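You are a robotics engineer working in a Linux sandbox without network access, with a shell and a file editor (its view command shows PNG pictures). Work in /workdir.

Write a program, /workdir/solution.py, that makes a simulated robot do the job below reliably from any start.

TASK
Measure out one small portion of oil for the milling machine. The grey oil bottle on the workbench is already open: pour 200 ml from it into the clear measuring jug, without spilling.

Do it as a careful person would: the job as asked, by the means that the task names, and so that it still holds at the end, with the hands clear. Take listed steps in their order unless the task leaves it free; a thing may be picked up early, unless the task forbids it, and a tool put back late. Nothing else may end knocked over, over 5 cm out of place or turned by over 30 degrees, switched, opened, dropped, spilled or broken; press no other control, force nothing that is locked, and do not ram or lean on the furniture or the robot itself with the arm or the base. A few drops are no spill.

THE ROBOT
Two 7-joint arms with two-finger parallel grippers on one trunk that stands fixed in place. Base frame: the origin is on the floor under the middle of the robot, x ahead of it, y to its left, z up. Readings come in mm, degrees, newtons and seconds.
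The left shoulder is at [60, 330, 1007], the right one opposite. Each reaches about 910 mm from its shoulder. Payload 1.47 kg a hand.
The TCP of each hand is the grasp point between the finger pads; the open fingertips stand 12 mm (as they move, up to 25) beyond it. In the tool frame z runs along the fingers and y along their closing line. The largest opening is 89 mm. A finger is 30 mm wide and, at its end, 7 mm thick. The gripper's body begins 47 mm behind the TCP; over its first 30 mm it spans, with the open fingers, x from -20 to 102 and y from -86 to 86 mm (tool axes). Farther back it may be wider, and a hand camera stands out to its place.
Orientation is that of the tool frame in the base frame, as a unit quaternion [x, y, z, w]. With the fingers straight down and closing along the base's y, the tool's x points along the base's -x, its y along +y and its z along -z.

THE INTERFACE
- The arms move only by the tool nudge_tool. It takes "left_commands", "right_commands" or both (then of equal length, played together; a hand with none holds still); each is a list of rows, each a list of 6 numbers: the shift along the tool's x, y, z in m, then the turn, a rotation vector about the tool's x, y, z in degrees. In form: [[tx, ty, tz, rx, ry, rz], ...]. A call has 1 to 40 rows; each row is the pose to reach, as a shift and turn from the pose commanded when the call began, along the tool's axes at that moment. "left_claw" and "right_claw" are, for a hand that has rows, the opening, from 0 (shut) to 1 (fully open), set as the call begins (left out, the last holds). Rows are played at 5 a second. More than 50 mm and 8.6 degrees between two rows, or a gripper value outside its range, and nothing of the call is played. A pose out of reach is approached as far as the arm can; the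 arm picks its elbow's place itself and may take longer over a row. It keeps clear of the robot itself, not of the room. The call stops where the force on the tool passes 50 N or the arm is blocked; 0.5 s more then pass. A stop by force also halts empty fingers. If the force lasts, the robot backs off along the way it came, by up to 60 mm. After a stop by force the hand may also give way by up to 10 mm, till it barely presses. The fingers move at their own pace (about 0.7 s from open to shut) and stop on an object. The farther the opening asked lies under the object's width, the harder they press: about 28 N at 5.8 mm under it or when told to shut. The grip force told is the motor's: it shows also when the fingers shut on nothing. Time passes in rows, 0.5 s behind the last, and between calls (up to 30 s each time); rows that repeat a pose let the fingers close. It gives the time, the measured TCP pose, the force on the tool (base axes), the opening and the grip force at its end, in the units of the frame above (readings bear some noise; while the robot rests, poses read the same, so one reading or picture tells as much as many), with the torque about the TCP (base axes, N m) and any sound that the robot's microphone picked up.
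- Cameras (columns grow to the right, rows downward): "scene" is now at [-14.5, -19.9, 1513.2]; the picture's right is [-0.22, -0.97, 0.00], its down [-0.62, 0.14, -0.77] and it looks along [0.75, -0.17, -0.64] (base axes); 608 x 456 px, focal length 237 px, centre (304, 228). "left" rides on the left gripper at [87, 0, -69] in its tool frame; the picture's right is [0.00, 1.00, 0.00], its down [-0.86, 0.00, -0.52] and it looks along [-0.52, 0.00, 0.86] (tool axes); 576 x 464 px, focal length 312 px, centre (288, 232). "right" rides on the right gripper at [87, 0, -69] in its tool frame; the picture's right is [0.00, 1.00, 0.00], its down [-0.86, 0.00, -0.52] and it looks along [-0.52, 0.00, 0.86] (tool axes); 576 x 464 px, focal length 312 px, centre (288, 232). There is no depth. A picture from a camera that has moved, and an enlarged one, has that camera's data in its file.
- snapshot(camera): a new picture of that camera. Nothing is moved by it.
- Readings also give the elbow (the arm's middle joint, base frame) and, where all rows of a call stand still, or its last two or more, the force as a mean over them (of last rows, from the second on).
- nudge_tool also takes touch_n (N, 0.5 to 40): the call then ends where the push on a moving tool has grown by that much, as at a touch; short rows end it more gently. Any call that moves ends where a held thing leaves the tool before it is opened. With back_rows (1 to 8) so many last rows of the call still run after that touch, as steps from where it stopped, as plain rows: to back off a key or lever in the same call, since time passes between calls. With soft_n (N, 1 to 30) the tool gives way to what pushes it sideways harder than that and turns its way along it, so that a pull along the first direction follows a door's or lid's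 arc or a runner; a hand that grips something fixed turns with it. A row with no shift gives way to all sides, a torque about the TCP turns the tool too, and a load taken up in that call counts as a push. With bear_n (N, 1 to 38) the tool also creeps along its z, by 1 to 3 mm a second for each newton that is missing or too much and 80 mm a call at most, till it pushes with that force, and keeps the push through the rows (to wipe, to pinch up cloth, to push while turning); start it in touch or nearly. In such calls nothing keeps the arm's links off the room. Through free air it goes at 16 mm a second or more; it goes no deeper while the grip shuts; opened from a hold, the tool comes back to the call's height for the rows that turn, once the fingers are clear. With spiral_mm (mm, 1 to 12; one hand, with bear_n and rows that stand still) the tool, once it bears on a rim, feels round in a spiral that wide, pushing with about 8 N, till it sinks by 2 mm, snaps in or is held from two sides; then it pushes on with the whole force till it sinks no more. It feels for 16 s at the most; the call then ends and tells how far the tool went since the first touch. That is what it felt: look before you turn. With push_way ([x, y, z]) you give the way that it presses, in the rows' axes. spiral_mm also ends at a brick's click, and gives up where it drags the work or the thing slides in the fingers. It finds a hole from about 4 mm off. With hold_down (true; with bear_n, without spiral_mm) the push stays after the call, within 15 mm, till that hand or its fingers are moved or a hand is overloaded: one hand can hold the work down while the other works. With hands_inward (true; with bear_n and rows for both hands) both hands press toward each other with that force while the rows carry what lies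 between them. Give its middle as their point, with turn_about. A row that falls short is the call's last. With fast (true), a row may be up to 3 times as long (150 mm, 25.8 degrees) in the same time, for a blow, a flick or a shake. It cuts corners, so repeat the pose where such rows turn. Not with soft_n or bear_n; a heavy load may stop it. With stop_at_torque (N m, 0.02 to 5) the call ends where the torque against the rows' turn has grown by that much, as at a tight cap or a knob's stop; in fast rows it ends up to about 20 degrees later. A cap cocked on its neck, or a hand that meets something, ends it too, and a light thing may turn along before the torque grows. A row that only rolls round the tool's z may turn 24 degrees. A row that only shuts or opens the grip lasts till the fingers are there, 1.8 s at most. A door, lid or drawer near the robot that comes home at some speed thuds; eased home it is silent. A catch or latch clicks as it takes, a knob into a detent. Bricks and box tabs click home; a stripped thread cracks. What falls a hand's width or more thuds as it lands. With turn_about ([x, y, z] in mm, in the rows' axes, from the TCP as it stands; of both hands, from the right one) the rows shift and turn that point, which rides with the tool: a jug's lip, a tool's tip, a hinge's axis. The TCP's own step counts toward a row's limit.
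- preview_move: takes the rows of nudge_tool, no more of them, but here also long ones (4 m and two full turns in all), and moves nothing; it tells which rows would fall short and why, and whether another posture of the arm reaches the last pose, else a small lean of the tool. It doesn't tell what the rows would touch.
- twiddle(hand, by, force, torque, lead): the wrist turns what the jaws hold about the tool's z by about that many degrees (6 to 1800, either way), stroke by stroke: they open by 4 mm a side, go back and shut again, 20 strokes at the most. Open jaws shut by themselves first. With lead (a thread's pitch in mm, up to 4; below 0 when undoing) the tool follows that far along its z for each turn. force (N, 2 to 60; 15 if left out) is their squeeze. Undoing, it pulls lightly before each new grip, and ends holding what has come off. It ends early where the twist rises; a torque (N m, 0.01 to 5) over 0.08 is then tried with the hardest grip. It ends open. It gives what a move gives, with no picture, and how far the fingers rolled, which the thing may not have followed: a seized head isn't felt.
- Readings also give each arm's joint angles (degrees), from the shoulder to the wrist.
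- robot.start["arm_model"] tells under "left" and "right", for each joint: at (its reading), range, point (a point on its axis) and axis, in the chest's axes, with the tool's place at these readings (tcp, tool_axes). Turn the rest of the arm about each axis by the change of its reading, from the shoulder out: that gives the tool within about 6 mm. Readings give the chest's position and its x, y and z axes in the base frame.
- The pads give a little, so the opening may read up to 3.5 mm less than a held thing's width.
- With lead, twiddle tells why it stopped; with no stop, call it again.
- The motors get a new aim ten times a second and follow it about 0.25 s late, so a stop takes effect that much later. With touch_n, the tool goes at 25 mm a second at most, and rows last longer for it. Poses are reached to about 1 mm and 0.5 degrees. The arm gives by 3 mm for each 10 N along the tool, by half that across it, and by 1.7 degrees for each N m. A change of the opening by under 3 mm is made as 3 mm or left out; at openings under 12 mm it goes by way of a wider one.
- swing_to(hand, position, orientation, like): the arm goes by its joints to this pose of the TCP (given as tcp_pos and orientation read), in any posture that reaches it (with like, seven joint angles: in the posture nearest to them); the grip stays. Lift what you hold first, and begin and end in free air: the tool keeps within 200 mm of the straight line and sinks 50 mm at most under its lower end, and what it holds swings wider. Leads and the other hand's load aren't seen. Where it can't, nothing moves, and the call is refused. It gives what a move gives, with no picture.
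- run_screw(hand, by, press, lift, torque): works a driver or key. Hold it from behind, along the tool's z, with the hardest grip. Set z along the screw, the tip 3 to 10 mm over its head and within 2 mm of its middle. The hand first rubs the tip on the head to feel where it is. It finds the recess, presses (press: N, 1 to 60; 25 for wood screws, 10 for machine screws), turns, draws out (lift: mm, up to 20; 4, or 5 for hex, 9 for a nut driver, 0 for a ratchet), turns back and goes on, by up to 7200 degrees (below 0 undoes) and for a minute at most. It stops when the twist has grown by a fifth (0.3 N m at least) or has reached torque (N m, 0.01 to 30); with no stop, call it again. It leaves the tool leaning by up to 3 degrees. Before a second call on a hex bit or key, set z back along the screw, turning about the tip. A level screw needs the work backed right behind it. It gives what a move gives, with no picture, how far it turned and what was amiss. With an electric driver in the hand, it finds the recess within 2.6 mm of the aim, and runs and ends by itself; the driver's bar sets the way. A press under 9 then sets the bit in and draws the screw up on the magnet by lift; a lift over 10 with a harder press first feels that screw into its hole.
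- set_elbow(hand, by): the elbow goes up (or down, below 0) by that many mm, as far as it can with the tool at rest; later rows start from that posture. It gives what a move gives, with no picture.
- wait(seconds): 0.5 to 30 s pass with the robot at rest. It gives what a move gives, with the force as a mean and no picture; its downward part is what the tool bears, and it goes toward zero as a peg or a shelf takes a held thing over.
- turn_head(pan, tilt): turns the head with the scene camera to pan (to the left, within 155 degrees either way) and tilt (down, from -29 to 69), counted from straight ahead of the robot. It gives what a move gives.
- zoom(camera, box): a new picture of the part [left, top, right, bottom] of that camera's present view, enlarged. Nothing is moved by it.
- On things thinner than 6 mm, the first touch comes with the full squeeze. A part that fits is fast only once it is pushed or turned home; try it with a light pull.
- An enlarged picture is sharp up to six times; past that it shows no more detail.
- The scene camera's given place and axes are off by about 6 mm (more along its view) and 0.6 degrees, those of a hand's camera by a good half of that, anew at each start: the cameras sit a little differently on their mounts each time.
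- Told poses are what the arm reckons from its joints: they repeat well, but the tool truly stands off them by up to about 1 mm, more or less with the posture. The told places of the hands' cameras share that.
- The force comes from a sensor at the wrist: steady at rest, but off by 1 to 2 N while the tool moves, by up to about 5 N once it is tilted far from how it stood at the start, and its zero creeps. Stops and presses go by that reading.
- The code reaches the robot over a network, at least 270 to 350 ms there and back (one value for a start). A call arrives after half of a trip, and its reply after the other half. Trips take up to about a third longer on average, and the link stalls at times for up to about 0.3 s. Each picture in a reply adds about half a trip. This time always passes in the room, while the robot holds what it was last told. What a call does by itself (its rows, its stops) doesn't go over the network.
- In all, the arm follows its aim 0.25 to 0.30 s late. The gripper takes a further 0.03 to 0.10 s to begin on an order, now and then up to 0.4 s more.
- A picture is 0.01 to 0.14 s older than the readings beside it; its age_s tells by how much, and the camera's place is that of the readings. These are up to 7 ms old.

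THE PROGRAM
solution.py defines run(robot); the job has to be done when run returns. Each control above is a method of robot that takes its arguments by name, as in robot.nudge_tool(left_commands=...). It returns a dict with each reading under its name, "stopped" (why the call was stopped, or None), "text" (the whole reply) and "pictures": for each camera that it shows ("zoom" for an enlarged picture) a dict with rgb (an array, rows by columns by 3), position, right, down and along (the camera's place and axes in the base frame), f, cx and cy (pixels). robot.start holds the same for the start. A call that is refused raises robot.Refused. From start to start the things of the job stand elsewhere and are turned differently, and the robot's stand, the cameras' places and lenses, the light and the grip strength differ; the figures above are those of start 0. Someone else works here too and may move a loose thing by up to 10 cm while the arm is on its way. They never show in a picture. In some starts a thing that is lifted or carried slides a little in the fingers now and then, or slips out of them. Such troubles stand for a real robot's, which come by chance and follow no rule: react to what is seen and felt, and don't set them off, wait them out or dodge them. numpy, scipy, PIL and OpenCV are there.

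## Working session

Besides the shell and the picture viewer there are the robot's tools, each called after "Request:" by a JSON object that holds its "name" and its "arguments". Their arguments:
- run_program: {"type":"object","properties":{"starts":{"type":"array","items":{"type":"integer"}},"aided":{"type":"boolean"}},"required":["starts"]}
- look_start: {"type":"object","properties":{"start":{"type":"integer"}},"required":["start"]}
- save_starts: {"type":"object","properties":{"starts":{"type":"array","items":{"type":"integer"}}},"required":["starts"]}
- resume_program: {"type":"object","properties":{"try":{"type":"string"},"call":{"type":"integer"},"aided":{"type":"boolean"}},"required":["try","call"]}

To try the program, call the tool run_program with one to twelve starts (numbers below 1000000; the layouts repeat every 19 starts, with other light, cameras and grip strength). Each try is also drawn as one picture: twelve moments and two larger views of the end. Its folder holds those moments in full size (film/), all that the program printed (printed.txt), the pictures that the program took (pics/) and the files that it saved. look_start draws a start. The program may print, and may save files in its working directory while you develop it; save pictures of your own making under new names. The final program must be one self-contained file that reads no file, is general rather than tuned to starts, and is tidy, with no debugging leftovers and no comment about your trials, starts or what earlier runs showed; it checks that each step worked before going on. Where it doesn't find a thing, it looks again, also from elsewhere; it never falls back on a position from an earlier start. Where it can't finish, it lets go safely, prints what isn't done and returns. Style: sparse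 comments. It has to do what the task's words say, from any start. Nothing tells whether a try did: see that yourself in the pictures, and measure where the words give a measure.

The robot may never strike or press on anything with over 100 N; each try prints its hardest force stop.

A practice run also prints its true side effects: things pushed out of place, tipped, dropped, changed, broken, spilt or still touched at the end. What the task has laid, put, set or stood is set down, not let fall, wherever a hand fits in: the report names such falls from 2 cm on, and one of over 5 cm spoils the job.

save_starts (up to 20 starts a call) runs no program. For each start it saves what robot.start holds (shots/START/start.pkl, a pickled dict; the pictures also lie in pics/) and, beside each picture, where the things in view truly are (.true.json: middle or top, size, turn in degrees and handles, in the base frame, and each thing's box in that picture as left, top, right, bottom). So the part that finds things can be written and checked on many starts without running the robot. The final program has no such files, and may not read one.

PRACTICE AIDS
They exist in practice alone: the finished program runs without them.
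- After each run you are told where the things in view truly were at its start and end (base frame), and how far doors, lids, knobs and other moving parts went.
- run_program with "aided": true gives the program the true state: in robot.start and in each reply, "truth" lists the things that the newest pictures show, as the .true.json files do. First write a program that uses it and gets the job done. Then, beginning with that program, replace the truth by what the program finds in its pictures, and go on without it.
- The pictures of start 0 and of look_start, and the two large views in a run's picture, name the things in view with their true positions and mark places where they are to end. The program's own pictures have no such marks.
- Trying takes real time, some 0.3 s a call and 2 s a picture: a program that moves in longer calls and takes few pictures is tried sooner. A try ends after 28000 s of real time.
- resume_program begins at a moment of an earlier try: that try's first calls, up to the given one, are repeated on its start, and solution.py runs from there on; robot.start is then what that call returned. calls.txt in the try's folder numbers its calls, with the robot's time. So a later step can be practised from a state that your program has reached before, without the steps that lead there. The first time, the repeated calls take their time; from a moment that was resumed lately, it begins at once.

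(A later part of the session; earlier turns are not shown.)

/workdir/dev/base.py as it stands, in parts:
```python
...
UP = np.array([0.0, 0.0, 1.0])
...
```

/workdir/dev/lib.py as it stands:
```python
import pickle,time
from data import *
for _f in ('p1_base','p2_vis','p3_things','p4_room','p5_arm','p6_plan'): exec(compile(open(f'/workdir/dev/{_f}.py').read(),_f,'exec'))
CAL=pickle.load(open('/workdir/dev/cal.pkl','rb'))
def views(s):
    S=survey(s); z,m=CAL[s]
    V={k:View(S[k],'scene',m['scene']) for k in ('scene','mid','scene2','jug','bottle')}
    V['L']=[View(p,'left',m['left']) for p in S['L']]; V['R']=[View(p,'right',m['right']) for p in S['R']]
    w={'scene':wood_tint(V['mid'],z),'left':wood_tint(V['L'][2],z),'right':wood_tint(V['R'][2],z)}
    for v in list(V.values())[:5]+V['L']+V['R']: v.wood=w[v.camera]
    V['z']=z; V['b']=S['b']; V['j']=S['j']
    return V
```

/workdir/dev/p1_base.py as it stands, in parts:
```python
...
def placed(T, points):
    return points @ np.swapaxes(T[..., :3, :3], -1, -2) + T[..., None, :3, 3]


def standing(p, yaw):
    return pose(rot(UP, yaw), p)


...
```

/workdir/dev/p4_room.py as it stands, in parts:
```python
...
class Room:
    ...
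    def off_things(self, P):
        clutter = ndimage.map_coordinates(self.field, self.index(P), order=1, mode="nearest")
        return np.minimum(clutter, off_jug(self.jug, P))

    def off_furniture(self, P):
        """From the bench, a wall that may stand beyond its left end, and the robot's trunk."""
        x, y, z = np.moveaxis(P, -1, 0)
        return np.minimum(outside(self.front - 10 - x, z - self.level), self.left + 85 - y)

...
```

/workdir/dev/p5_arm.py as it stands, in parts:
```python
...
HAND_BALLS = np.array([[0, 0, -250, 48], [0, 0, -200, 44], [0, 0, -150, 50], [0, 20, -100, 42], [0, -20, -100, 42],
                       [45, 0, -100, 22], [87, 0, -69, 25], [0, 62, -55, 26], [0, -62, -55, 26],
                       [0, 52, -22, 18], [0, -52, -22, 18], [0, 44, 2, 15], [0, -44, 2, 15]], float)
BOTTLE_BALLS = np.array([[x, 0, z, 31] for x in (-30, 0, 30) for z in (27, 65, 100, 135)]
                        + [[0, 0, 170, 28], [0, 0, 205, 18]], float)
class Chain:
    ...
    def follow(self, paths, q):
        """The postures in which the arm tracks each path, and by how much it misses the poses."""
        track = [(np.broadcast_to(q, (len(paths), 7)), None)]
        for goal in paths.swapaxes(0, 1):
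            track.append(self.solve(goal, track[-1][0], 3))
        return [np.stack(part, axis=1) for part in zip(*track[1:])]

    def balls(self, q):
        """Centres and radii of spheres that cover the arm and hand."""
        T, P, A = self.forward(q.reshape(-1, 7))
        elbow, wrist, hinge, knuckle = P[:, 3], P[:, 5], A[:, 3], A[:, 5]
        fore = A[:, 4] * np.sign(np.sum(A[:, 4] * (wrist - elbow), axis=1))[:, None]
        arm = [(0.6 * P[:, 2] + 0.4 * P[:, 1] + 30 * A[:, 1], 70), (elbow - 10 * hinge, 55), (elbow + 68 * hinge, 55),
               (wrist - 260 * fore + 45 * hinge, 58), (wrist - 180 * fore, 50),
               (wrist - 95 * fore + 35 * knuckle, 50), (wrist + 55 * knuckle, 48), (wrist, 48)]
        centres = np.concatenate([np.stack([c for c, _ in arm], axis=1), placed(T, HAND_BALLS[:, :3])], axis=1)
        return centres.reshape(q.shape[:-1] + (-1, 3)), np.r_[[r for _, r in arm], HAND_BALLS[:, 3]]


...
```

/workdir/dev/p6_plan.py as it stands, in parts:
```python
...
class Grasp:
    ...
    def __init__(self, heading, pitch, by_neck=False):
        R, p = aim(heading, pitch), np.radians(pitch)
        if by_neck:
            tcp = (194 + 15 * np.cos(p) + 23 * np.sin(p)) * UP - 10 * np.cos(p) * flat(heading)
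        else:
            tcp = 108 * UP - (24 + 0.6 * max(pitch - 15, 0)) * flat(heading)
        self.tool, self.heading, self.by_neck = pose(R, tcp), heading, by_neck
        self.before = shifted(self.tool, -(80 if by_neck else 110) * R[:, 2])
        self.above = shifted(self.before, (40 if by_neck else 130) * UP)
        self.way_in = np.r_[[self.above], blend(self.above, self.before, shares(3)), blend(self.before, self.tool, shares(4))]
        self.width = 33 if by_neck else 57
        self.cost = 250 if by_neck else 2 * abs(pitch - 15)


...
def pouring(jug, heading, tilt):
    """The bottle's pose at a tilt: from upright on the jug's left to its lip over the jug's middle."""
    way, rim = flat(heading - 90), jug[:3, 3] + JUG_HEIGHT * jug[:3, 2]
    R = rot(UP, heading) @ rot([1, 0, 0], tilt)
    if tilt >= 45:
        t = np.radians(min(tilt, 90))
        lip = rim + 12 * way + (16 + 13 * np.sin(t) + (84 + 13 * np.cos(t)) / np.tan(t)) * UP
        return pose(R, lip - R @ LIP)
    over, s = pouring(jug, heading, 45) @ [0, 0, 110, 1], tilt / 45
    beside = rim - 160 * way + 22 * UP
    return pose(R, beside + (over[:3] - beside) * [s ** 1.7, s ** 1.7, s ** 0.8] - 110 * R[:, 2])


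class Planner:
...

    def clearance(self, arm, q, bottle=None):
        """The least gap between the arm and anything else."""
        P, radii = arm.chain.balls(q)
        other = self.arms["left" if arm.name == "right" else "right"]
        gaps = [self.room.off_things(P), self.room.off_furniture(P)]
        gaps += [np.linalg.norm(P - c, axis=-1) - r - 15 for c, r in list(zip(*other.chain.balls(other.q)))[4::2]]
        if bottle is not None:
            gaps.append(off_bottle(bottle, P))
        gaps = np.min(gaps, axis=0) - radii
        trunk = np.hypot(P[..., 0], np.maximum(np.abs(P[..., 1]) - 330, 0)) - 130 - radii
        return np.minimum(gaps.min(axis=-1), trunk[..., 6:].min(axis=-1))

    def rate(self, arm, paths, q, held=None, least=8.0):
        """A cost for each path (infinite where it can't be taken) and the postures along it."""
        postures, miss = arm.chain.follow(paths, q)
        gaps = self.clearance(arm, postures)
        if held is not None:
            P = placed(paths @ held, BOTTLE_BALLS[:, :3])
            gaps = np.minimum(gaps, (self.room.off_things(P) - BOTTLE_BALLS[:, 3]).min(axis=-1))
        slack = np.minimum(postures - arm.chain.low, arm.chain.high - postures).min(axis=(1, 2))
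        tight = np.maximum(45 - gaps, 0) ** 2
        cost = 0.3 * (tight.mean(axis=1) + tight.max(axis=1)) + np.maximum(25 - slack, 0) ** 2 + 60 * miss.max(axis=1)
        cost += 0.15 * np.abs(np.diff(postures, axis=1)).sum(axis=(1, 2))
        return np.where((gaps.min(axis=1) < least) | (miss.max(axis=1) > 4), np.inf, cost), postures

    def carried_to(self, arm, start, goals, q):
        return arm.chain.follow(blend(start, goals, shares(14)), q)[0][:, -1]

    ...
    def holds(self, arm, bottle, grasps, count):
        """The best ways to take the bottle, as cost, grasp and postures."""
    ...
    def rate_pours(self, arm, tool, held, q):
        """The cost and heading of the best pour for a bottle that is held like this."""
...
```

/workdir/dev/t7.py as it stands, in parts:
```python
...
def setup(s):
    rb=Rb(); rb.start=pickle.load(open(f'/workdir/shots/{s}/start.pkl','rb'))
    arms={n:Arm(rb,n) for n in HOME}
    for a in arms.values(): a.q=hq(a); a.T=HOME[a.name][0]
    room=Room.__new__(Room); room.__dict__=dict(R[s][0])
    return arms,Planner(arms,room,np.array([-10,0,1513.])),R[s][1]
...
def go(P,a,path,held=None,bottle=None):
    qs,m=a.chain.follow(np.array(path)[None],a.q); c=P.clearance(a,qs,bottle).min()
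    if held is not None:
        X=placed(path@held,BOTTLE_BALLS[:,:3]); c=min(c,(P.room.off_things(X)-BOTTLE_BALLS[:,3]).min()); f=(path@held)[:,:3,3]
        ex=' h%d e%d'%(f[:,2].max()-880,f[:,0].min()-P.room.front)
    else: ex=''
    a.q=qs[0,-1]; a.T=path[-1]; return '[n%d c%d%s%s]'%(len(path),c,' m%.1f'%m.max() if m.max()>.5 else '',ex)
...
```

```bash
cd /workdir/dev; cat > t8.py <<'E'
from t7 import *
arms,P,B=setup(1); a=arms['left']
H=P.holds(a,B,SIDE_GRASPS,8)
for c,g,q in H: print(round(c),g.heading,g.cost,q[0],q[-1])
c,g,q=H[0]; held=np.linalg.inv(g.tool)@standing(np.zeros(3),g.heading)
for h in (-40,-20):
    paths=np.array([[pouring(P.room.jug,h,t) for t in range(0,106,7)]])@np.linalg.inv(held)
    qq,m=a.chain.follow(paths,P.carried_to(a,B@g.tool,paths[:,0],q[-1]))
    X=placed(paths@held,BOTTLE_BALLS[:,:3]); print(h,m[0],'\n',P.clearance(a,qq)[0],'\n',(P.room.off_things(X)-BOTTLE_BALLS[:,3]).min(-1)[0],qq[0,[0,-1]])
    C,r=a.chain.balls(qq); print((P.room.off_things(C)-r).argmin(-1),(P.room.off_furniture(C)-r).min(-1))
print(P.rate_pours(a,B@g.tool,held,q[-1]))
E
python3 t8.py
```

```text
41 180 0 [ 46.  -11.6   0.  142.9   7.1 -26.4  -5.6] [ 46.3  26.7  -2.5 125.5   1.4 -47.2   0.5]
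56 180 0 [ 29.4 -12.   13.1 143.   -2.4 -26.3   4.6] [ 30.8  27.7  16.6 125.3   6.4 -47.7 -11. ]
72 180 20 [ 44.8  -3.    0.2 146.5   3.1 -48.5  -1.8] [ 44.3  34.3  -0.2 123.    1.7 -62.3  -0.5]
76 180 0 [  0.3 -14.8  35.  141.8 -22.3 -27.6  26. ] [  6.3  36.5  48.9 124.1  15.9 -50.3 -35. ]
83 180 20 [  8.9  -3.7  34.8 146.6   1.1 -48.5   1.5] [ 18.3  38.9  32.2 122.7   3.8 -63.  -21.1]
84 180 0 [ 90.2 -14.2 -35.  140.6  31.7 -29.2 -32.9] [ 81.7  36.  -48.2 124.7 -12.4 -49.   32.8]
86 180 20 [ 81.2  -3.7 -35.  146.5   5.  -48.7  -5.1] [ 70.7  39.1 -33.1 123.   -0.7 -62.2  20.5]
87 180 20 [ 41.6 -16.4  -0.  136.  -12.7  -4.7  12.1] [ 24.4  21.6  25.4 125.7  16.6 -32.4 -20.1]
-40 [0. 0. 0. 0. 0. 0. 0. 0. 0. 0. 0. 0. 0. 0. 0. 0.] 
 [ 36.6  32.8  26.2  18.3   7.9  -2.1  -5.9 -14.8 -13.9  -4.6   4.2  11.8  17.   17.2  18.7  19.9] 
 [28.3 34.7 41.1 48.4 43.6 31.8 20.5 15.7 18.1 15.6 14.3 14.  14.  15.2 21.6 27.6] [[ -8.5  48.8  -8.4  67.2 -83.6 -54.2  69.1]
 [ 21.8  35.2 -28.8 107.6 -28.4 -64.6 -71.6]]
[[15 15 15 15 17 17 17 17 17 17 17 15 15 14 14 14]] [[ 53.9  58.8  66.5  76.7  89.8 105.9 124.8 121.5 108.   98.4  91.2  85.7  81.1  78.6  85.2  91.5]]
-20 [0. 0. 0. 0. 0. 0. 0. 0. 0. 0. 0. 0. 0. 0. 0. 0.] 
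 [ 33.9  31.   24.7  16.5   7.7  -0.3  -4.7 -11.8 -13.2  -3.4   3.5   9.8  15.4  17.7  19.1  20.3] 
 [38.6 43.8 48.2 48.2 37.9 26.5 16.2 11.5 13.2 13.5 11.8 11.4 11.4 12.8 21.2 27.2] [[  2.9  24.5 -13.9 114.6 -45.8 -44.5  34.2]
 [ 53.3  33.3 -49.9 123.7   5.1 -58.9 -82.5]]
[[17 17 17 17 17 19 17 17 19 19 17 17 17 14 14 14]] [[ 84.6  94.9 110.  126.1 125.  123.6 122.2 112.8 100.8  92.1  85.5  80.4  76.2  73.9  80.1  86.2]]
(np.float64(inf), np.int64(-60))
```

```bash
cd /workdir/dev; python3 - <<'E'
s=open('p5_arm.py').read()
s=s.replace('''    def balls(self, q):''','''    def balls(self, q, holding=False):''')
s=s.replace('''        centres = np.concatenate([np.stack([c for c, _ in arm], axis=1), placed(T, HAND_BALLS[:, :3])], axis=1)
''','''        hand = HAND_BALLS[:, :3] * [1, 0.8 if holding else 1, 1]
        centres = np.concatenate([np.stack([c for c, _ in arm], axis=1), placed(T, hand)], axis=1)
''')
open('p5_arm.py','w').write(s)
s=open('p6_plan.py').read()
s=s.replace("def clearance(self, arm, q, bottle=None):","def clearance(self, arm, q, bottle=None, holding=False):").replace("P, radii = arm.chain.balls(q)\n","P, radii = arm.chain.balls(q, holding)\n")
s=s.replace("gaps = self.clearance(arm, postures)","gaps = self.clearance(arm, postures, holding=held is not None)")
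s=s.replace("tcp = 108 * UP","tcp = 100 * UP")
s=s.replace('''        t = np.radians(min(tilt, 90))
        lip = rim + 12 * way + (16 + 13 * np.sin(t) + (84 + 13 * np.cos(t)) / np.tan(t)) * UP
''','''        lip = rim + 12 * way + np.interp(tilt, [45, 55, 65, 75, 90], [145, 113, 83, 56, 30]) * UP
''')
open('p6_plan.py','w').write(s)
s=open('t7.py').read()
s=s.replace("c=P.clearance(a,qs,bottle).min()","c=P.clearance(a,qs,bottle,held is not None).min()")
open('t7.py','w').write(s)
E
python3 t7.py
```

```text
0 POUR h-63 p0 <1 c44>[n8 c51] c726 h-20 [n42 c10 h97 e39][n26 c6 h231 e249][ 56  67 -77  98  -2 -44 -34][n45 c11 h111 e41][n8 c52]<1 c39> 1.2s
1 POUR h-43 p0 <1 c72>[n8 c84] c630 h-10 [n38 c41 h76 e33][n26 c9 h229 e226][ 71  41 -64 127  21 -51 -76][n38 c37 h68 e45][n8 c84]<1 c59> 1.4s
2 MOVE right neck=True h-6 to [ 615. -160.] turn -9 <1 c86>[n8 c47][n28 c22 h21 e97][n8 c140]<1 c62>
     POUR h-15 p0 <1 c48>[n8 c48] c637 h-10 [n39 c28 h58 e38][n26 c8 h230 e219][ 66  37 -57 126  23 -52 -83][n46 c29 h63 e40][n8 c48]<1 c59>
     BACK right neck=True turn 9 off 0<1 c71>[n8 c147][n21 c22 h21 e107][n8 c38]<1 c62> 4.0s
3 POUR h-59 p0 <1 c87>[n8 c25] c654 h-10 [n40 c20 h63 e56][n26 c8 h232 e235][ 36  51 -60 105  -4 -52 -55][n39 c21 h75 e50][n8 c25]<1 c59> 1.4s
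4 MOVE right neck=True h29 to [ 655. -130.] turn -54 <1 c80>[n8 c69][n26 c27 h21 e43][n8 c131]<1 c62>
     POUR h5 p20 <1 c60>[n8 c66] c974 h0 [n41 c24 h65 e36][n26 c11 h232 e194][   7    9    7  116 -150   39   55][n56 c25 h116 e37][n8 c66]<1 c59>
     BACK right neck=True turn 54 off 0<1 c74>[n8 c142][n36 c18 h21 e105][n8 c51]<1 c62> 4.7s
5 MOVE left neck=True h-17 to [665.  50.] turn 52 <1 c74>[n8 c110][n20 c72 h22 e98][n8 c130]<1 c59>
     POUR h-55 p0 <1 c82>[n8 c47] c602 h0 [n41 c30 h60 e35][n26 c11 h232 e191][ 36  31 -39 120  20 -55 -92][n33 c30 h61 e45][n8 c47]<1 c59>
     BACK left neck=True turn -52 off 0<1 c74>[n8 c111][n20 c72 h22 e98][n8 c109]<1 c59> 3.7s
6 MOVE left neck=True h-38 to [675. -40.] turn 43 <1 c77>[n8 c140][n18 c120 h22 e73][n8 c168]<1 c59>
     POUR h-55 p0 <1 c82>[n8 c61] c641 h-10 [n39 c22 h69 e34][n26 c9 h232 e223][ 44  52 -63 107   1 -49 -56][n31 c23 h64 e39][n8 c61]<1 c59>
     BACK right neck=True turn -43 off 0<1 c78>[n8 c152][n17 c119 h22 e74][n8 c150]<1 c62> 4.5s
7 POUR h-3 p0 <1 c41>[n8 c41] c595 h0 [n31 c31 h62 e34][n26 c11 h232 e186][  50   16  -39  141   31  -65 -104][n35 c24 h59 e36][n8 c41]<1 c59> 1.2s
8 MOVE right neck=False h29 to [ 625. -130.] turn -24 <1 c73>[n8 c84][n10 c106 h21 e75][n8 c58]<1 c62>
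     POUR h5 p20 <1 c65>[n8 c63] c676 h-20 [n40 c12 h73 e41][n26 c7 h232 e253][ 52  66 -83 105 -15 -65 -24][n48 c12 h75 e39][n8 c63]<1 c59>
     BACK left neck=False turn 24 off 0<1 c72>[n8 c76][n10 c106 h21 e75][n8 c42 m0.6]<2 c37> 4.9s
9 POUR h-64 p0 <1 c78>[n8 c61] c586 h0 [n30 c41 h57 e33][n26 c11 h230 e192][  32   22  -22  129   30  -62 -107][n46 c42 h58 e33][n8 c61]<1 c59> 1.4s
10 POUR h-63 p0 <1 c65>[n8 c37] c635 h-10 [n36 c29 h73 e37][n26 c9 h230 e224][  -3   21    9  129   11  -63 -108][n29 c32 h80 e42][n8 c37]<1 c59> 1.4s
11 POUR h-81 p20 <1 c81>[n8 c76] c5044 h-20 [n47 c43 h58 e37][n26 c8 m1.9 h231 e253][  73   96 -101  107  170   29 -171][n53 c40 h58 e39][n8 c76]<1 c59> 1.5s
12 POUR h-70 p0 <1 c80>[n8 c51] c630 h-10 [n38 c39 h70 e40][n26 c9 h231 e226][  40   25  -24  124   27  -59 -105][n32 c39 h68 e37][n8 c51]<1 c59> 1.5s
13 MOVE right neck=True h7 to [ 705. -160.] turn 48 <1 c80>[n8 c131][n19 c39 h21 e105][n8 c120]<1 c62>
     POUR h-35 p20 <1 c78>[n8 c44] c589 h0 [n44 c29 h85 e47][n26 c11 h230 e198][ 57  47 -56 108  20 -42 -77][n41 c31 h90 e42][n8 c45]<1 c59>
     BACK right neck=True turn -48 off 0<1 c77>[n8 c141][n23 c38 h21 e105][n8 c118]<1 c62> 4.3s
14 MOVE right neck=True h18 to [695. -40.] turn -43 <1 c83>[n8 c98][n18 c34 h22 e103][n8 c113]<1 c62>
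     POUR h5 p0 <1 c88>[n8 c83] c647 h-10 [n47 c22 h76 e52][n26 c8 h232 e233][ 54  57 -69 107   6 -45 -53][n39 c23 h83 e42][n8 c83]<1 c59>
     BACK right neck=False turn 43 off 0<1 c81>[n8 c83][n22 c32 h22 e105][n8 c52]<2 c46> 5.0s
15 POUR h-53 p0 <1 c79>[n8 c54] c668 h-10 [n33 c11 h93 e54][n26 c9 h232 e236][ 49  47 -47 102  23 -43 -84][n41 c12 h101 e62][n8 c54]<1 c59> 1.4s
16 MOVE right neck=True h17 to [655. -70.] turn 38 <1 c79>[n8 c101][n15 c50 h22 e105][n8 c118]<1 c62>
     POUR h-35 p20 <1 c80>[n8 c43] c593 h0 [n40 c30 h62 e40][n26 c11 h233 e197][ 46  30 -42 122  16 -53 -90][n37 c31 h67 e34][n8 c43]<1 c59>
     BACK right neck=True turn -38 off 0<1 c75>[n8 c138][n15 c50 h22 e105][n8 c80]<1 c62> 3.8s
17 MOVE right neck=True h24 to [ 585. -100.] turn 31 <1 c73>[n8 c72][n16 c34 h21 e96][n8 c96]<1 c62>
     POUR h-35 p0 <1 c69>[n8 c56] c636 h-10 [n45 c33 h77 e51][n26 c8 h232 e225][  44   18  -24  134   30  -64 -107][n34 c39 h79 e44][n8 c56]<1 c59>
     BACK right neck=True turn -31 off 0<1 c70>[n8 c110][n21 c26 h21 e136][n8 c89]<1 c62> 4.7s
```

```bash
cd /workdir/dev; ls; wc -l p*.py; cat p1_base.py p2_vis.py
```

```text
b1.py
base.py
c1.py
cal.pkl
data.py
fitb.py
j1.py
j2.py
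j3.py
k2.py
kin0.py
lib.py
m1.py
m2.py
m3.py
m4.py
m5.py
p1_base.py
p2_vis.py
p3_things.py
p4_room.py
p5_arm.py
p6_plan.py
rooms.pkl
st1.py
t1.py
t2.py
t3.py
t4.py
t5.py
t6.py
t7.py
t8.py
u.py
vis.py
x1.py
x2.py
x3.py
x4.py
x5.py
xh.py
   89 p1_base.py
  159 p2_vis.py
  194 p3_things.py
   79 p4_room.py
  157 p5_arm.py
  176 p6_plan.py
  854 total
"""Pours 200 ml of oil from the grey bottle into the measuring jug."""
from functools import cached_property

import cv2
import numpy as np
from scipy import ndimage
from scipy.optimize import least_squares
from scipy.spatial.transform import Rotation as Rot

TARGET_ML = 200.0
UP = np.array([0.0, 0.0, 1.0])


class Setback(Exception):
    """A step that didn't work."""


# ---------------------------------------------------------------- geometry (mm and degrees)

def unit(v):
    return np.asarray(v, float) / np.linalg.norm(v, axis=-1, keepdims=True)


def rot(axis, deg):
    return Rot.from_rotvec(np.multiply.outer(np.radians(deg), axis)).as_matrix()


def flat(deg):
    a = np.radians(deg)
    return np.stack([np.cos(a), np.sin(a), 0 * a], axis=-1)


def wrap(deg, period=360):
    return (deg + period / 2) % period - period / 2


def pose(R, p):
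    p = np.asarray(p, float)
    T = np.zeros(np.broadcast_shapes(R.shape[:-2], p.shape[:-1]) + (4, 4))
    T[..., :3, :3], T[..., :3, 3], T[..., 3, 3] = R, p, 1
    return T


def twist(six):
    return pose(Rot.from_rotvec(np.radians(six[3:])).as_matrix(), six[:3])


def shifted(T, by):
    return pose(T[..., :3, :3], T[..., :3, 3] + by)


def placed(T, points):
    return points @ np.swapaxes(T[..., :3, :3], -1, -2) + T[..., None, :3, 3]


def standing(p, yaw):
    return pose(rot(UP, yaw), p)


def yaw_of(T):
    return np.degrees(np.arctan2(T[..., 1, 0], T[..., 0, 0]))


def aim(heading, pitch):
    """Tool axes with the fingers along the heading, pitched down, and the camera on top."""
    z = flat(heading) * np.cos(np.radians(pitch)) - UP * np.sin(np.radians(pitch))
    y = flat(heading - 90)
    return np.c_[np.cross(y, z), y, z]


def gap(A, B):
    turn = Rot.from_matrix(A[:3, :3].T @ B[:3, :3]).magnitude()
    return np.linalg.norm(A[:3, 3] - B[:3, 3]), np.degrees(turn)


def grid(xs, ys, z):
    gx, gy = np.meshgrid(xs, ys, indexing="ij")
    return np.dstack([gx, gy, np.full(gx.shape, z)]).astype(float)


def peak(three):
    a, b, c = three
    return float(np.clip(0.5 * (a - c) / min(a - 2 * b + c, -1e-9), -1, 1))


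def summits(score, count, apart):
    """Indices of the highest local maxima."""
    at = np.argwhere(score == ndimage.maximum_filter(score, 2 * apart + 1))
    return [tuple(i) for i in at[np.argsort(-score[tuple(at.T)])[:count]]]


# ---------------------------------------------------------------- pictures

FINGER_OUTLINE = np.array([[.37, .15], [.52, .15], [.72, .48], [.95, .66], [.95, .8], [0, .8], [0, .65],
                           [.48, .65], [.31, .36]])
GREY_AGAINST_WOOD = np.array([-0.35, -0.10])


def blur(image, sigma):
    return cv2.GaussianBlur(image, (0, 0), sigma)


def pick(image, uv):
    """Image values at the pixels uv, of any shape."""
    spots = np.clip(uv.reshape(-1, 2), -9, 9999).astype(np.float32)
    table = np.pad(spots, ((0, -len(spots) % 1024), (0, 0))).reshape(-1, 1024, 2)
    values = cv2.remap(image, table, None, cv2.INTER_LINEAR)
    return values.reshape((-1,) + image.shape[2:])[:len(spots)].reshape(uv.shape[:-1] + image.shape[2:])


class View:
    """A picture with its camera, corrected for how the camera sits on its mount."""

    def __init__(self, pic, camera, mount=(0,) * 6, wood=None):
        self.rgb, self.camera, self.wood = np.asarray(pic["rgb"]), camera, wood
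        self.f, self.centre = pic["f"], np.array([pic["cx"], pic["cy"]], float)
        axes = Rot.from_matrix(np.c_[pic["right"], pic["down"], pic["along"]]).as_matrix()
        self.told = pose(axes, pic["position"])
        self.seat(mount)
        self.free = np.full(self.rgb.shape[:2], 255, np.uint8)
        self.free[[0, 1, -2, -1]] = self.free[:, [0, 1, -2, -1]] = 0
        if camera != "scene":
            for side in (-1, 1):
                cv2.fillPoly(self.free, [(FINGER_OUTLINE * [side, 1] * self.f + self.centre).astype(np.int32)], 0)

    def seat(self, mount):
        T = self.told @ twist(mount)
        self.axes, self.eye = T[:3, :3], T[:3, 3]

    def pixel(self, P):
        d = (P - self.eye) @ self.axes
        return self.centre - 0.5 + self.f * d[..., :2] / np.maximum(d[..., 2:], 1e-3)

    def on_plane(self, uv, z):
        d = np.c_[(uv + 0.5 - self.centre) / self.f, np.ones(len(uv))] @ self.axes.T
        return self.eye + d * ((z - self.eye[2]) / d[:, 2:])

    def scale(self, P):
        """Pixels to the mm at P."""
        return self.f / max((P - self.eye) @ self.axes[:, 2], 30)

    def sample(self, image, P):
        return pick(image, self.pixel(P))

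    def sees(self, P):
        return self.sample(self.free, P) > 250

    def hide(self, centres, radii):
        for c, r in zip(centres, radii):
            if (c - self.eye) @ self.axes[:, 2] > 1.5 * r:
                u, v = self.pixel(c)
                cv2.circle(self.free, (int(u), int(v)), int(1.2 * r * self.scale(c)), 0, -1)

    @cached_property
    def log(self):
        return np.log(blur(self.rgb.astype(np.float32), 0.6) + 8)

    @cached_property
    def tint(self):
        r, g, b = np.moveaxis(blur(self.log, 0.5), 2, 0)
        return np.dstack([r - b, 2 * g - r - b])

    @cached_property
    def greyness(self):
        off, light = self.tint - self.wood, self.log.mean(axis=2)
        grey = 1.1 - np.linalg.norm(off - GREY_AGAINST_WOOD, axis=2) / 0.33
        wooden = np.linalg.norm(off, axis=2) < 0.06
        if self.camera != "scene" and wooden.any():
            # Seen at a slant, the bottle's walls are dark and mirror the wood.
            dark = (np.percentile(light[wooden], 60) - 0.2 - light) / 0.3
            sheen = 3 - np.linalg.norm((off + [0.17, 0.05]) / [0.09, 0.06], axis=2)
            grey = np.maximum(grey, np.minimum(dark, sheen))
        return np.clip(grey, 0, 1).astype(np.float32)

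    @cached_property
    def ink(self):
        """Thin red marks."""
        red = np.clip(128 + 150 * (self.log[..., 0] - self.log[..., 1]), 0, 255)
        return (red - cv2.medianBlur(red.astype(np.uint8), 21 if self.f > 1000 else 11)) / 150


def calibrate(views, level):
    """Bench height and camera mounts, from the bench's grain as seen in all the views."""
    step, half, reach = 1.5, 16, 22
    plane = grid(np.arange(350, 1150, step), np.arange(-750, 750, step), level)
    tops = [v.sample(v.log.mean(axis=2), plane) for v in views]
    tops = [np.clip(blur(top, 0.9) - blur(top, 5), -0.12, 0.12) for top in tops]
    seen = [ndimage.minimum_filter(v.sees(plane), 2 * half + 1) for v in views]
    matches, m = [], half + reach
    for i, j in zip(*np.triu_indices(len(views), 1)):
        found = []
        for r in range(m, plane.shape[0] - m, 30):
            for c in range(m, plane.shape[1] - m, 30):
                if not (seen[i][r, c] and seen[j][r, c]):
                    continue
                fit = cv2.matchTemplate(tops[j][r - m:r + m + 1, c - m:c + m + 1],
                                        tops[i][r - half:r + half + 1, c - half:c + half + 1], cv2.TM_CCOEFF_NORMED)
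                _, best, _, (x, y) = cv2.minMaxLoc(fit)
                if best < 0.55 or not (0 < x < 2 * reach and 0 < y < 2 * reach):
                    continue
                off = [y + peak(fit[y - 1:y + 2, x]) - reach, x + peak(fit[y, x - 1:x + 2]) - reach, 0]
                fit[max(y - 3, 0):y + 4, max(x - 3, 0):x + 4] = 0
                if fit.max() < best - 0.1:
                    found.append([plane[r, c], plane[r, c] + step * np.array(off)])
        if len(found) > 5:
            found = np.array(found)
            matches.append((views[i], views[i].pixel(found[:, 0]), views[j], views[j].pixel(found[:, 1])))
    if not matches:
        raise Setback("the bench isn't seen")
    cameras = ("scene", "left", "right")
    spread = np.array([[5, 5, 8, .5, .5, .5], [2.5] * 3 + [.3] * 3, [2.5] * 3 + [.3] * 3]).ravel()

    def misfit(x, softness):
        for v in views:
            v.seat(x[1:].reshape(3, 6)[cameras.index(v.camera)])
        e = np.concatenate([(a.on_plane(ua, x[0]) - b.on_plane(ub, x[0]))[:, :2] for a, ua, b, ub in matches])
        e = e / np.sqrt(1 + (e ** 2).sum(axis=1, keepdims=True) / softness ** 2)
        off = x[0] - level
        return np.r_[e.ravel() / 6, x[1:] / spread, off / np.sqrt(1 + (off / 8) ** 2)]

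    x = np.r_[level, np.zeros(18)]
    for softness in (12, 3):
        x = least_squares(misfit, x, args=(softness,), x_scale=np.r_[3, spread], max_nfev=25).x
    return x[0], dict(zip(cameras, x[1:].reshape(3, 6)))


def wood_tint(view, level):
    plane = grid(np.arange(600, 1000, 10), np.arange(-500, 150, 10), level)
    return np.median(view.sample(view.tint, plane)[view.sees(plane)], axis=0)


def stereo(a, b, level):
    """Points seen from two places a short level step apart."""
    step, base = 1.6, np.linalg.norm(b.eye - a.eye)
    ex = unit(b.eye - a.eye)
    ey = unit(np.cross(-UP, ex))
    gx, gy = np.meshgrid(np.arange(-400, 1100, step), np.arange(-760, 760, step))
    rays = gx[..., None] * ex + gy[..., None] * ey + (a.eye[2] - level) * np.cross(ex, ey)
    (A, in_a), (B, in_b) = [(v.sample(v.rgb, a.eye + rays), v.sees(a.eye + rays)) for v in (a, b)]
    B = np.clip(B * (A[in_a & in_b].mean() / B[in_a & in_b].mean()), 0, 255).astype(np.uint8)
    matcher = cv2.StereoSGBM_create(-24, 112, 5, P1=400, P2=3200, disp12MaxDiff=1, preFilterCap=31,
                                    uniquenessRatio=8, speckleWindowSize=150, speckleRange=1,
                                    mode=cv2.STEREO_SGBM_MODE_SGBM_3WAY)
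    shift = matcher.compute(A, B) / 16.0
    rows, cols = np.indices(shift.shape)
    ok = (shift > -23) & in_a & in_b[rows, np.clip(np.round(cols - shift).astype(int), 0, shift.shape[1] - 1)]
    shift = shift[ok] - np.median(shift[ok & (np.abs(shift) < 3)])
    return a.eye + rays[ok] * (base / (base + shift * step))[:, None]
```

```bash
cd /workdir/dev; cat p3_things.py p4_room.py
```

```text
# ---------------------------------------------------------------- the bottle: x along its width, z up from its foot

def loft(rings):
    t = np.linspace(0, 2 * np.pi, 48, endpoint=False)
    c, s = np.cos(t), np.sin(t)
    return np.concatenate([np.c_[a * np.sign(c) * np.abs(c) ** (2 / e), b * np.sign(s) * np.abs(s) ** (2 / e), z + 0 * t]
                           for z, a, b, e in rings])


# Height, half width, half thickness and squareness.
BOTTLE_RINGS = np.array([[0, 54, 25, 4.3], [6, 57.5, 27.5, 4.3], [148, 58, 28, 4.3], [160, 52, 26, 3.5],
                         [170, 41, 24.5, 2.6], [180, 31, 22.5, 2.5], [190, 18.5, 19, 2], [195, 16.5, 16.5, 2],
                         [210, 16, 16, 2]])
BOTTLE_PARTS = loft(BOTTLE_RINGS[:7]), loft(BOTTLE_RINGS[6:])
BOTTLE_CORE = np.array([[x, 0, z] for x in (-38, 0, 38) for z in range(20, 150, 25)] + [[0, 0, 165], [0, 0, 185]], float)
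LIP = np.array([0.0, -16, 223])


def outline(view, T, step):
    """Points of the bottle on its silhouette, and the outward normals in the picture."""
    hulls, points, normals = [], [], []
    for part in BOTTLE_PARTS:
        uv = view.pixel(placed(T, part))
        i = cv2.convexHull(uv.astype(np.float32), returnPoints=False)[:, 0]
        side = np.roll(uv[i], -1, axis=0) - uv[i]
        hulls.append((part[i], uv[i], unit(np.c_[side[:, 1], -side[:, 0]] + 1e-9)))
    for (X, _, normal), (_, corners, outward) in zip(hulls, hulls[::-1]):
        X = np.r_[X, X[:1]]
        along = np.r_[0, np.cumsum(np.linalg.norm(np.diff(X, axis=0), axis=1))]
        s = np.arange(0, along[-1], step)
        P = np.stack([np.interp(s, along, X[:, k]) for k in range(3)], axis=1)
        open_air = ((view.pixel(placed(T, P))[:, None] - corners) * outward).sum(axis=2).max(axis=1) > 0.5
        points.append(P[open_air])
        normals.append(normal[np.searchsorted(along, s, "right") - 1][open_air])
    return np.concatenate(points), np.concatenate(normals)


def fit_bottle(views, T, spread, reaches=(9, 5, 3)):
    """Moves the bottle's pose onto its edges; gives it with the share of the outline that was found."""
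    x, free = np.zeros(6), np.flatnonzero(spread)
    for reach in reaches:
        found, looked = [], 0
        for v in views:
            now = T @ twist(x)
            X, n = outline(v, now, 5)
            scale = v.scale(now[:3, 3] + 110 * now[:3, 2])
            t = np.arange(-reach * scale - 3.5, reach * scale + 3.6, 0.25)
            line = v.pixel(placed(now, X))[:, None] + t[:, None] * n[:, None]
            total = np.cumsum(pick(v.greyness, line), axis=1)
            drop = (2 * total[:, 14:-14] - total[:, :-28] - total[:, 28:]) / 14
            seen = pick(v.free, line).min(axis=1) > 250
            ok = seen & (drop.max(axis=1) > 0.3)
            found.append((v, X[ok], n[ok], line[np.arange(len(X)), drop.argmax(axis=1) + 14][ok], scale))
            looked += seen.sum()

        def misses(y):
            x[free] = y
            return np.concatenate([((edge - v.pixel(placed(T @ twist(x), X))) * n).sum(axis=1) / scale
                                   for v, X, n, edge, scale in found])

        def misfit(y):
            e = misses(y)
            return np.r_[e / np.sqrt(1 + (3 * e / reach) ** 2) / 3, y / np.array(spread)[free]]

        hits = np.abs(misses(least_squares(misfit, x[free], max_nfev=12).x)) < 2.5
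    return T @ twist(x), hits.sum() / max(looked, 60)


def bottle_score(views, T, shifts, band):
    """How well the outline parts grey from not grey, for each shift of the pose."""
    total, count = 0, 0
    for v in views:
        X, n = outline(v, T, 12)
        uv = v.pixel(placed(T, X) + shifts[:, None])
        across = band * v.scale(T[:3, 3] + 110 * T[:3, 2]) * n
        seen = (pick(v.free, uv - across) > 250) & (pick(v.free, uv + across) > 250)
        total = total + ((pick(v.greyness, uv - across) - pick(v.greyness, uv + across)) * seen).sum(axis=1)
        count = count + seen.sum(axis=1)
    return total / (count + 20)


def find_bottle(views, level, near=None):
    """The pose of the bottle standing on the bench, or None."""
    if near is None:
        feet = grid(np.arange(400, 1050, 8), np.arange(-650, 650, 8), level)
    else:
        feet = grid(np.arange(-140, 141, 8), np.arange(-140, 141, 8), 0) + [near[0, 3], near[1, 3], level]
    probes = [(s, z, 0.6, 1) for s in (-18, 18) for z in range(15, 170, 30)] + [(0, 185, 0.6, 1), (0, 203, 0.6, 1)]
    probes += [(s, z, 0.4, -0.6) for s in (-75, 75) for z in range(15, 220, 40)]
    score = 0
    for v in views:
        side = unit(np.cross(feet - v.eye, UP))
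        for s, z, middle, weight in probes:
            P = feet + s * side + z * UP
            score = score + weight * (v.sample(v.greyness, P) - middle) * v.sees(P)
    shifts = grid(np.arange(-36, 37, 6), np.arange(-36, 37, 6), 0).reshape(-1, 3)
    guesses = []
    for i in summits(score, 3, 5):
        for yaw in range(0, 180, 12):
            scores = bottle_score(views, standing(feet[i], yaw), shifts, 5)
            guesses.append((scores.max(), standing(feet[i] + shifts[scores.argmax()], yaw)))
    guesses.sort(key=lambda g: -g[0])
    T, share = max((fit_bottle(views, T, (30, 30, 0, 0, 0, 30)) for _, T in guesses[:3]), key=lambda f: f[1])
    return T if share > 0.4 and filled_with_grey(views, T) else None


def filled_with_grey(views, T):
    core = placed(T, BOTTLE_CORE)
    values = np.concatenate([v.sample(v.greyness, core)[v.sees(core)] for v in views])
    return len(values) > 5 and values.mean() > 0.55


# ---------------------------------------------------------------- the jug: its scale faces -x, its spout +y

JUG_HEIGHT = 143.0
MARK_HEIGHTS = np.array([3.3, 19.6, 35.3, 50.5, 65.2, 79.4, 93.1, 106.3, 119.1])
MARK_ML = 125.0 * np.arange(9)


def jug_wall(angle, z, inset=0.0):
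    angle, z = np.broadcast_arrays(angle, z)
    return (51 + 0.056 * z - inset)[..., None] * flat(angle) + z[..., None] * UP


def printed_scale(step):
    """Points on the jug's wall around its scale, and how much ink each has."""
    angle, z = np.meshgrid(np.arange(150, 208, step), np.arange(10, 130, step))
    ink = np.zeros(z.shape, np.float32)

    def stroke(first, last, height, thick):
        return (np.clip((np.minimum(angle - first, last - angle)) / step + 0.5, 0, 1)
                * np.clip((thick / 2 - np.abs(z - height)) / step + 0.5, 0, 1))

    for k, height in enumerate(MARK_HEIGHTS[1:]):
        ink += stroke(157.6, 175.4 if k % 2 else 167.7, height, 1.1)
        if k % 2:
            ink += 0.55 * (stroke(177.8, 201, height, 4.8) if k == 7 else stroke(177.8, 191, height, 6))
    return jug_wall(angle, z), ink


def scale_score(view, jugs):
    """How much redder the marks are than the wall between them, for many poses of the jug."""
    heights = MARK_HEIGHTS[1:]
    angle = np.r_[[163] * 8, [171] * 4, [181] * 4, [188] * 4]
    z = np.r_[heights, np.tile(heights[1::2], 3)]
    ink = np.clip(blur(view.ink, 1.0 * view.scale(jugs[len(jugs) // 2, :3, 3])), 0, 0.08)
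    on, below, above = [view.sample(ink, placed(jugs, jug_wall(angle, z + dz))) for dz in (0, -7, 7)]
    return (on - np.maximum(below, above)).mean(axis=1)


def jugs_around(spots, yaw):
    """Poses of jugs whose numbers stand over these spots."""
    return standing(spots.reshape(-1, 3) + 54 * flat(yaw), yaw)


def jug_guesses(view, level, count):
    spots = grid(np.arange(400, 1000, 3), np.arange(-600, 600, 4), level + 3)
    score = np.max([scale_score(view, jugs_around(spots, yaw)) for yaw in (-30, 0, 30)], axis=0)
    return [standing(spots[i] + [54, 0, 0], 0) for i in summits(score.reshape(spots.shape[:2]), count, 25)]


def fit_jug(view, T, level):
    """Moves the jug's pose onto its printed scale; gives it with how well they agree."""
    def lean(x):
        return shifted(T @ twist(np.r_[0, 0, 0, x[3:]]), x[:3])

    def agreement(x, sigma):
        seen = view.sample(view.ink, placed(lean(x), wall))
        seen = blur(np.clip(seen, -0.1, 0.5).astype(np.float32), sigma)
        drawn = blur(ink, np.hypot(sigma, 1))
        return [unit((a - blur(a, 8)).ravel() + 1e-9) for a in (seen, drawn)]

    def misfit(x, sigma):
        seen, drawn = agreement(x, sigma)
        J = lean(x)
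        return np.r_[40 * (seen - drawn), (J[2, 3] - level - 3) / 1.5, J[:2, 2] / 0.03]

    wall, ink = printed_scale(0.7)
    x = np.zeros(6)
    for sigma in (3, 1):
        x = least_squares(misfit, x, args=(sigma,), max_nfev=10,
                          jac=lambda x, s: np.transpose([(misfit(x + e, s) - misfit(x - e, s)) / 0.4
                                                         for e in 0.2 * np.eye(6)])).x
    return lean(x), float(np.dot(*agreement(x, 1)))


def find_jug(view, level, near):
    """The pose of the jug from an enlarged picture, or None."""
    spots = grid(np.arange(-150, 151, 2.5), np.arange(-150, 151, 3), 0) + [near[0, 3] - 54, near[1, 3], level + 3]
    jugs = np.concatenate([jugs_around(spots, yaw) for yaw in range(-60, 61, 15)])
    T, match = fit_jug(view, jugs[scale_score(view, jugs).argmax()], level)
    return T if match > 0.5 else None


# ---------------------------------------------------------------- the room

def local(T, P):
    return (P - T[:3, 3]) @ T[:3, :3]


def outside(*excess):
    """Distance from a shape, given how far a point lies beyond it along its axes."""
    excess = np.array(excess)
    return np.linalg.norm(np.maximum(excess, 0), axis=0) + np.minimum(excess.max(axis=0), 0)


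def off_jug(T, P):
    x, y, z = np.moveaxis(local(T, P), -1, 0)
    above = z - JUG_HEIGHT - 2
    return np.min([outside(np.hypot(x, y) - 52 - 0.056 * np.clip(z, 0, JUG_HEIGHT), above),
                   outside(np.hypot(x, y - 50) - 20, above),
                   outside(np.abs(x) - 9, np.abs(y + 78) - 27, z - 135)], axis=0)


def off_bottle(T, P):
    x, y, z = np.moveaxis(local(T, P), -1, 0)
    body = outside(np.abs(x) - 46, np.abs(y) - 17, z - 178) - 12
    return np.minimum(np.maximum(body, (np.abs(x) + z - 213) * 0.707), outside(np.hypot(x, y) - 17, z - LIP[2]))


class Room:
    """The bench and what stands on it, apart from the bottle and the jug."""
    CELL, CORNER, SHAPE = 10.0, np.array([250.0, -850.0]), (100, 165)

    def __init__(self, clouds, views, level, bottle, jug):
        self.level, self.jug = level, jug
        cells = grid(*[self.CORNER[k] + self.CELL * np.arange(self.SHAPE[k]) for k in (0, 1)], level)
        wooden = np.any([v.sees(cells) & (np.linalg.norm(v.sample(v.tint, cells) - v.wood, axis=2) < 0.12)
                         for v in views], axis=0)
        top = ndimage.binary_opening(self.tally(np.concatenate(clouds))[..., 0] > 10, np.ones((3, 3)))
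        if (top & wooden).sum() < 1500:
            raise Setback("too little of the bench is seen")
        self.front = cells[np.argmax(top.sum(axis=1) > 25), 0, 0]
        bench = cells[..., 0] >= self.front
        spread = ndimage.binary_opening(wooden & bench, np.ones((3, 3))).sum(axis=0)
        self.left = cells[0, np.flatnonzero(spread > 8)[-1], 1]
        bench &= cells[..., 1] <= self.left

        heights = []
        for P in clouds:
            count = self.tally(P[(off_bottle(bottle, P) > 28) & (off_jug(jug, P) > 22)])
            heights.append(((count >= 5) * np.arange(count.shape[2])).max(axis=2))
        seconded = np.sort([ndimage.maximum_filter(h, 3) for h in heights], axis=0)[-2]
        self.height = np.minimum(np.max(heights, axis=0), seconded + 3) * bench
        self.height[self.height < np.where(wooden, 4, 2)] = 0
        air = (np.arange(50) > self.height[..., None]) | (self.height[..., None] == 0)
        self.field = ndimage.distance_transform_edt(air) * self.CELL - 6
        bare = (wooden | (off_bottle(bottle, cells + 20 * UP) < 20)) & bench & (self.height == 0)
        self.bare = ndimage.distance_transform_edt(bare) * self.CELL - 5

    def tally(self, P):
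        i, size = np.round(self.index(P)).astype(int), np.r_[self.SHAPE, 32]
        count = np.zeros(size)
        np.add.at(count, tuple(i[:, np.all((i.T >= 0) & (i.T < size), axis=1)]), 1)
        return count

    def index(self, P):
        return np.moveaxis(P - np.r_[self.CORNER, self.level], -1, 0) / self.CELL

    def off_things(self, P):
        clutter = ndimage.map_coordinates(self.field, self.index(P), order=1, mode="nearest")
        return np.minimum(clutter, off_jug(self.jug, P))

    def off_furniture(self, P):
        """From the bench, a wall that may stand beyond its left end, and the robot's trunk."""
        x, y, z = np.moveaxis(P, -1, 0)
        return np.minimum(outside(self.front - 10 - x, z - self.level), self.left + 85 - y)

    def off_edge(self, P):
        """How far the bare bench reaches around P."""
        return ndimage.map_coordinates(self.bare, self.index(P)[:2], order=1, mode="nearest")
```

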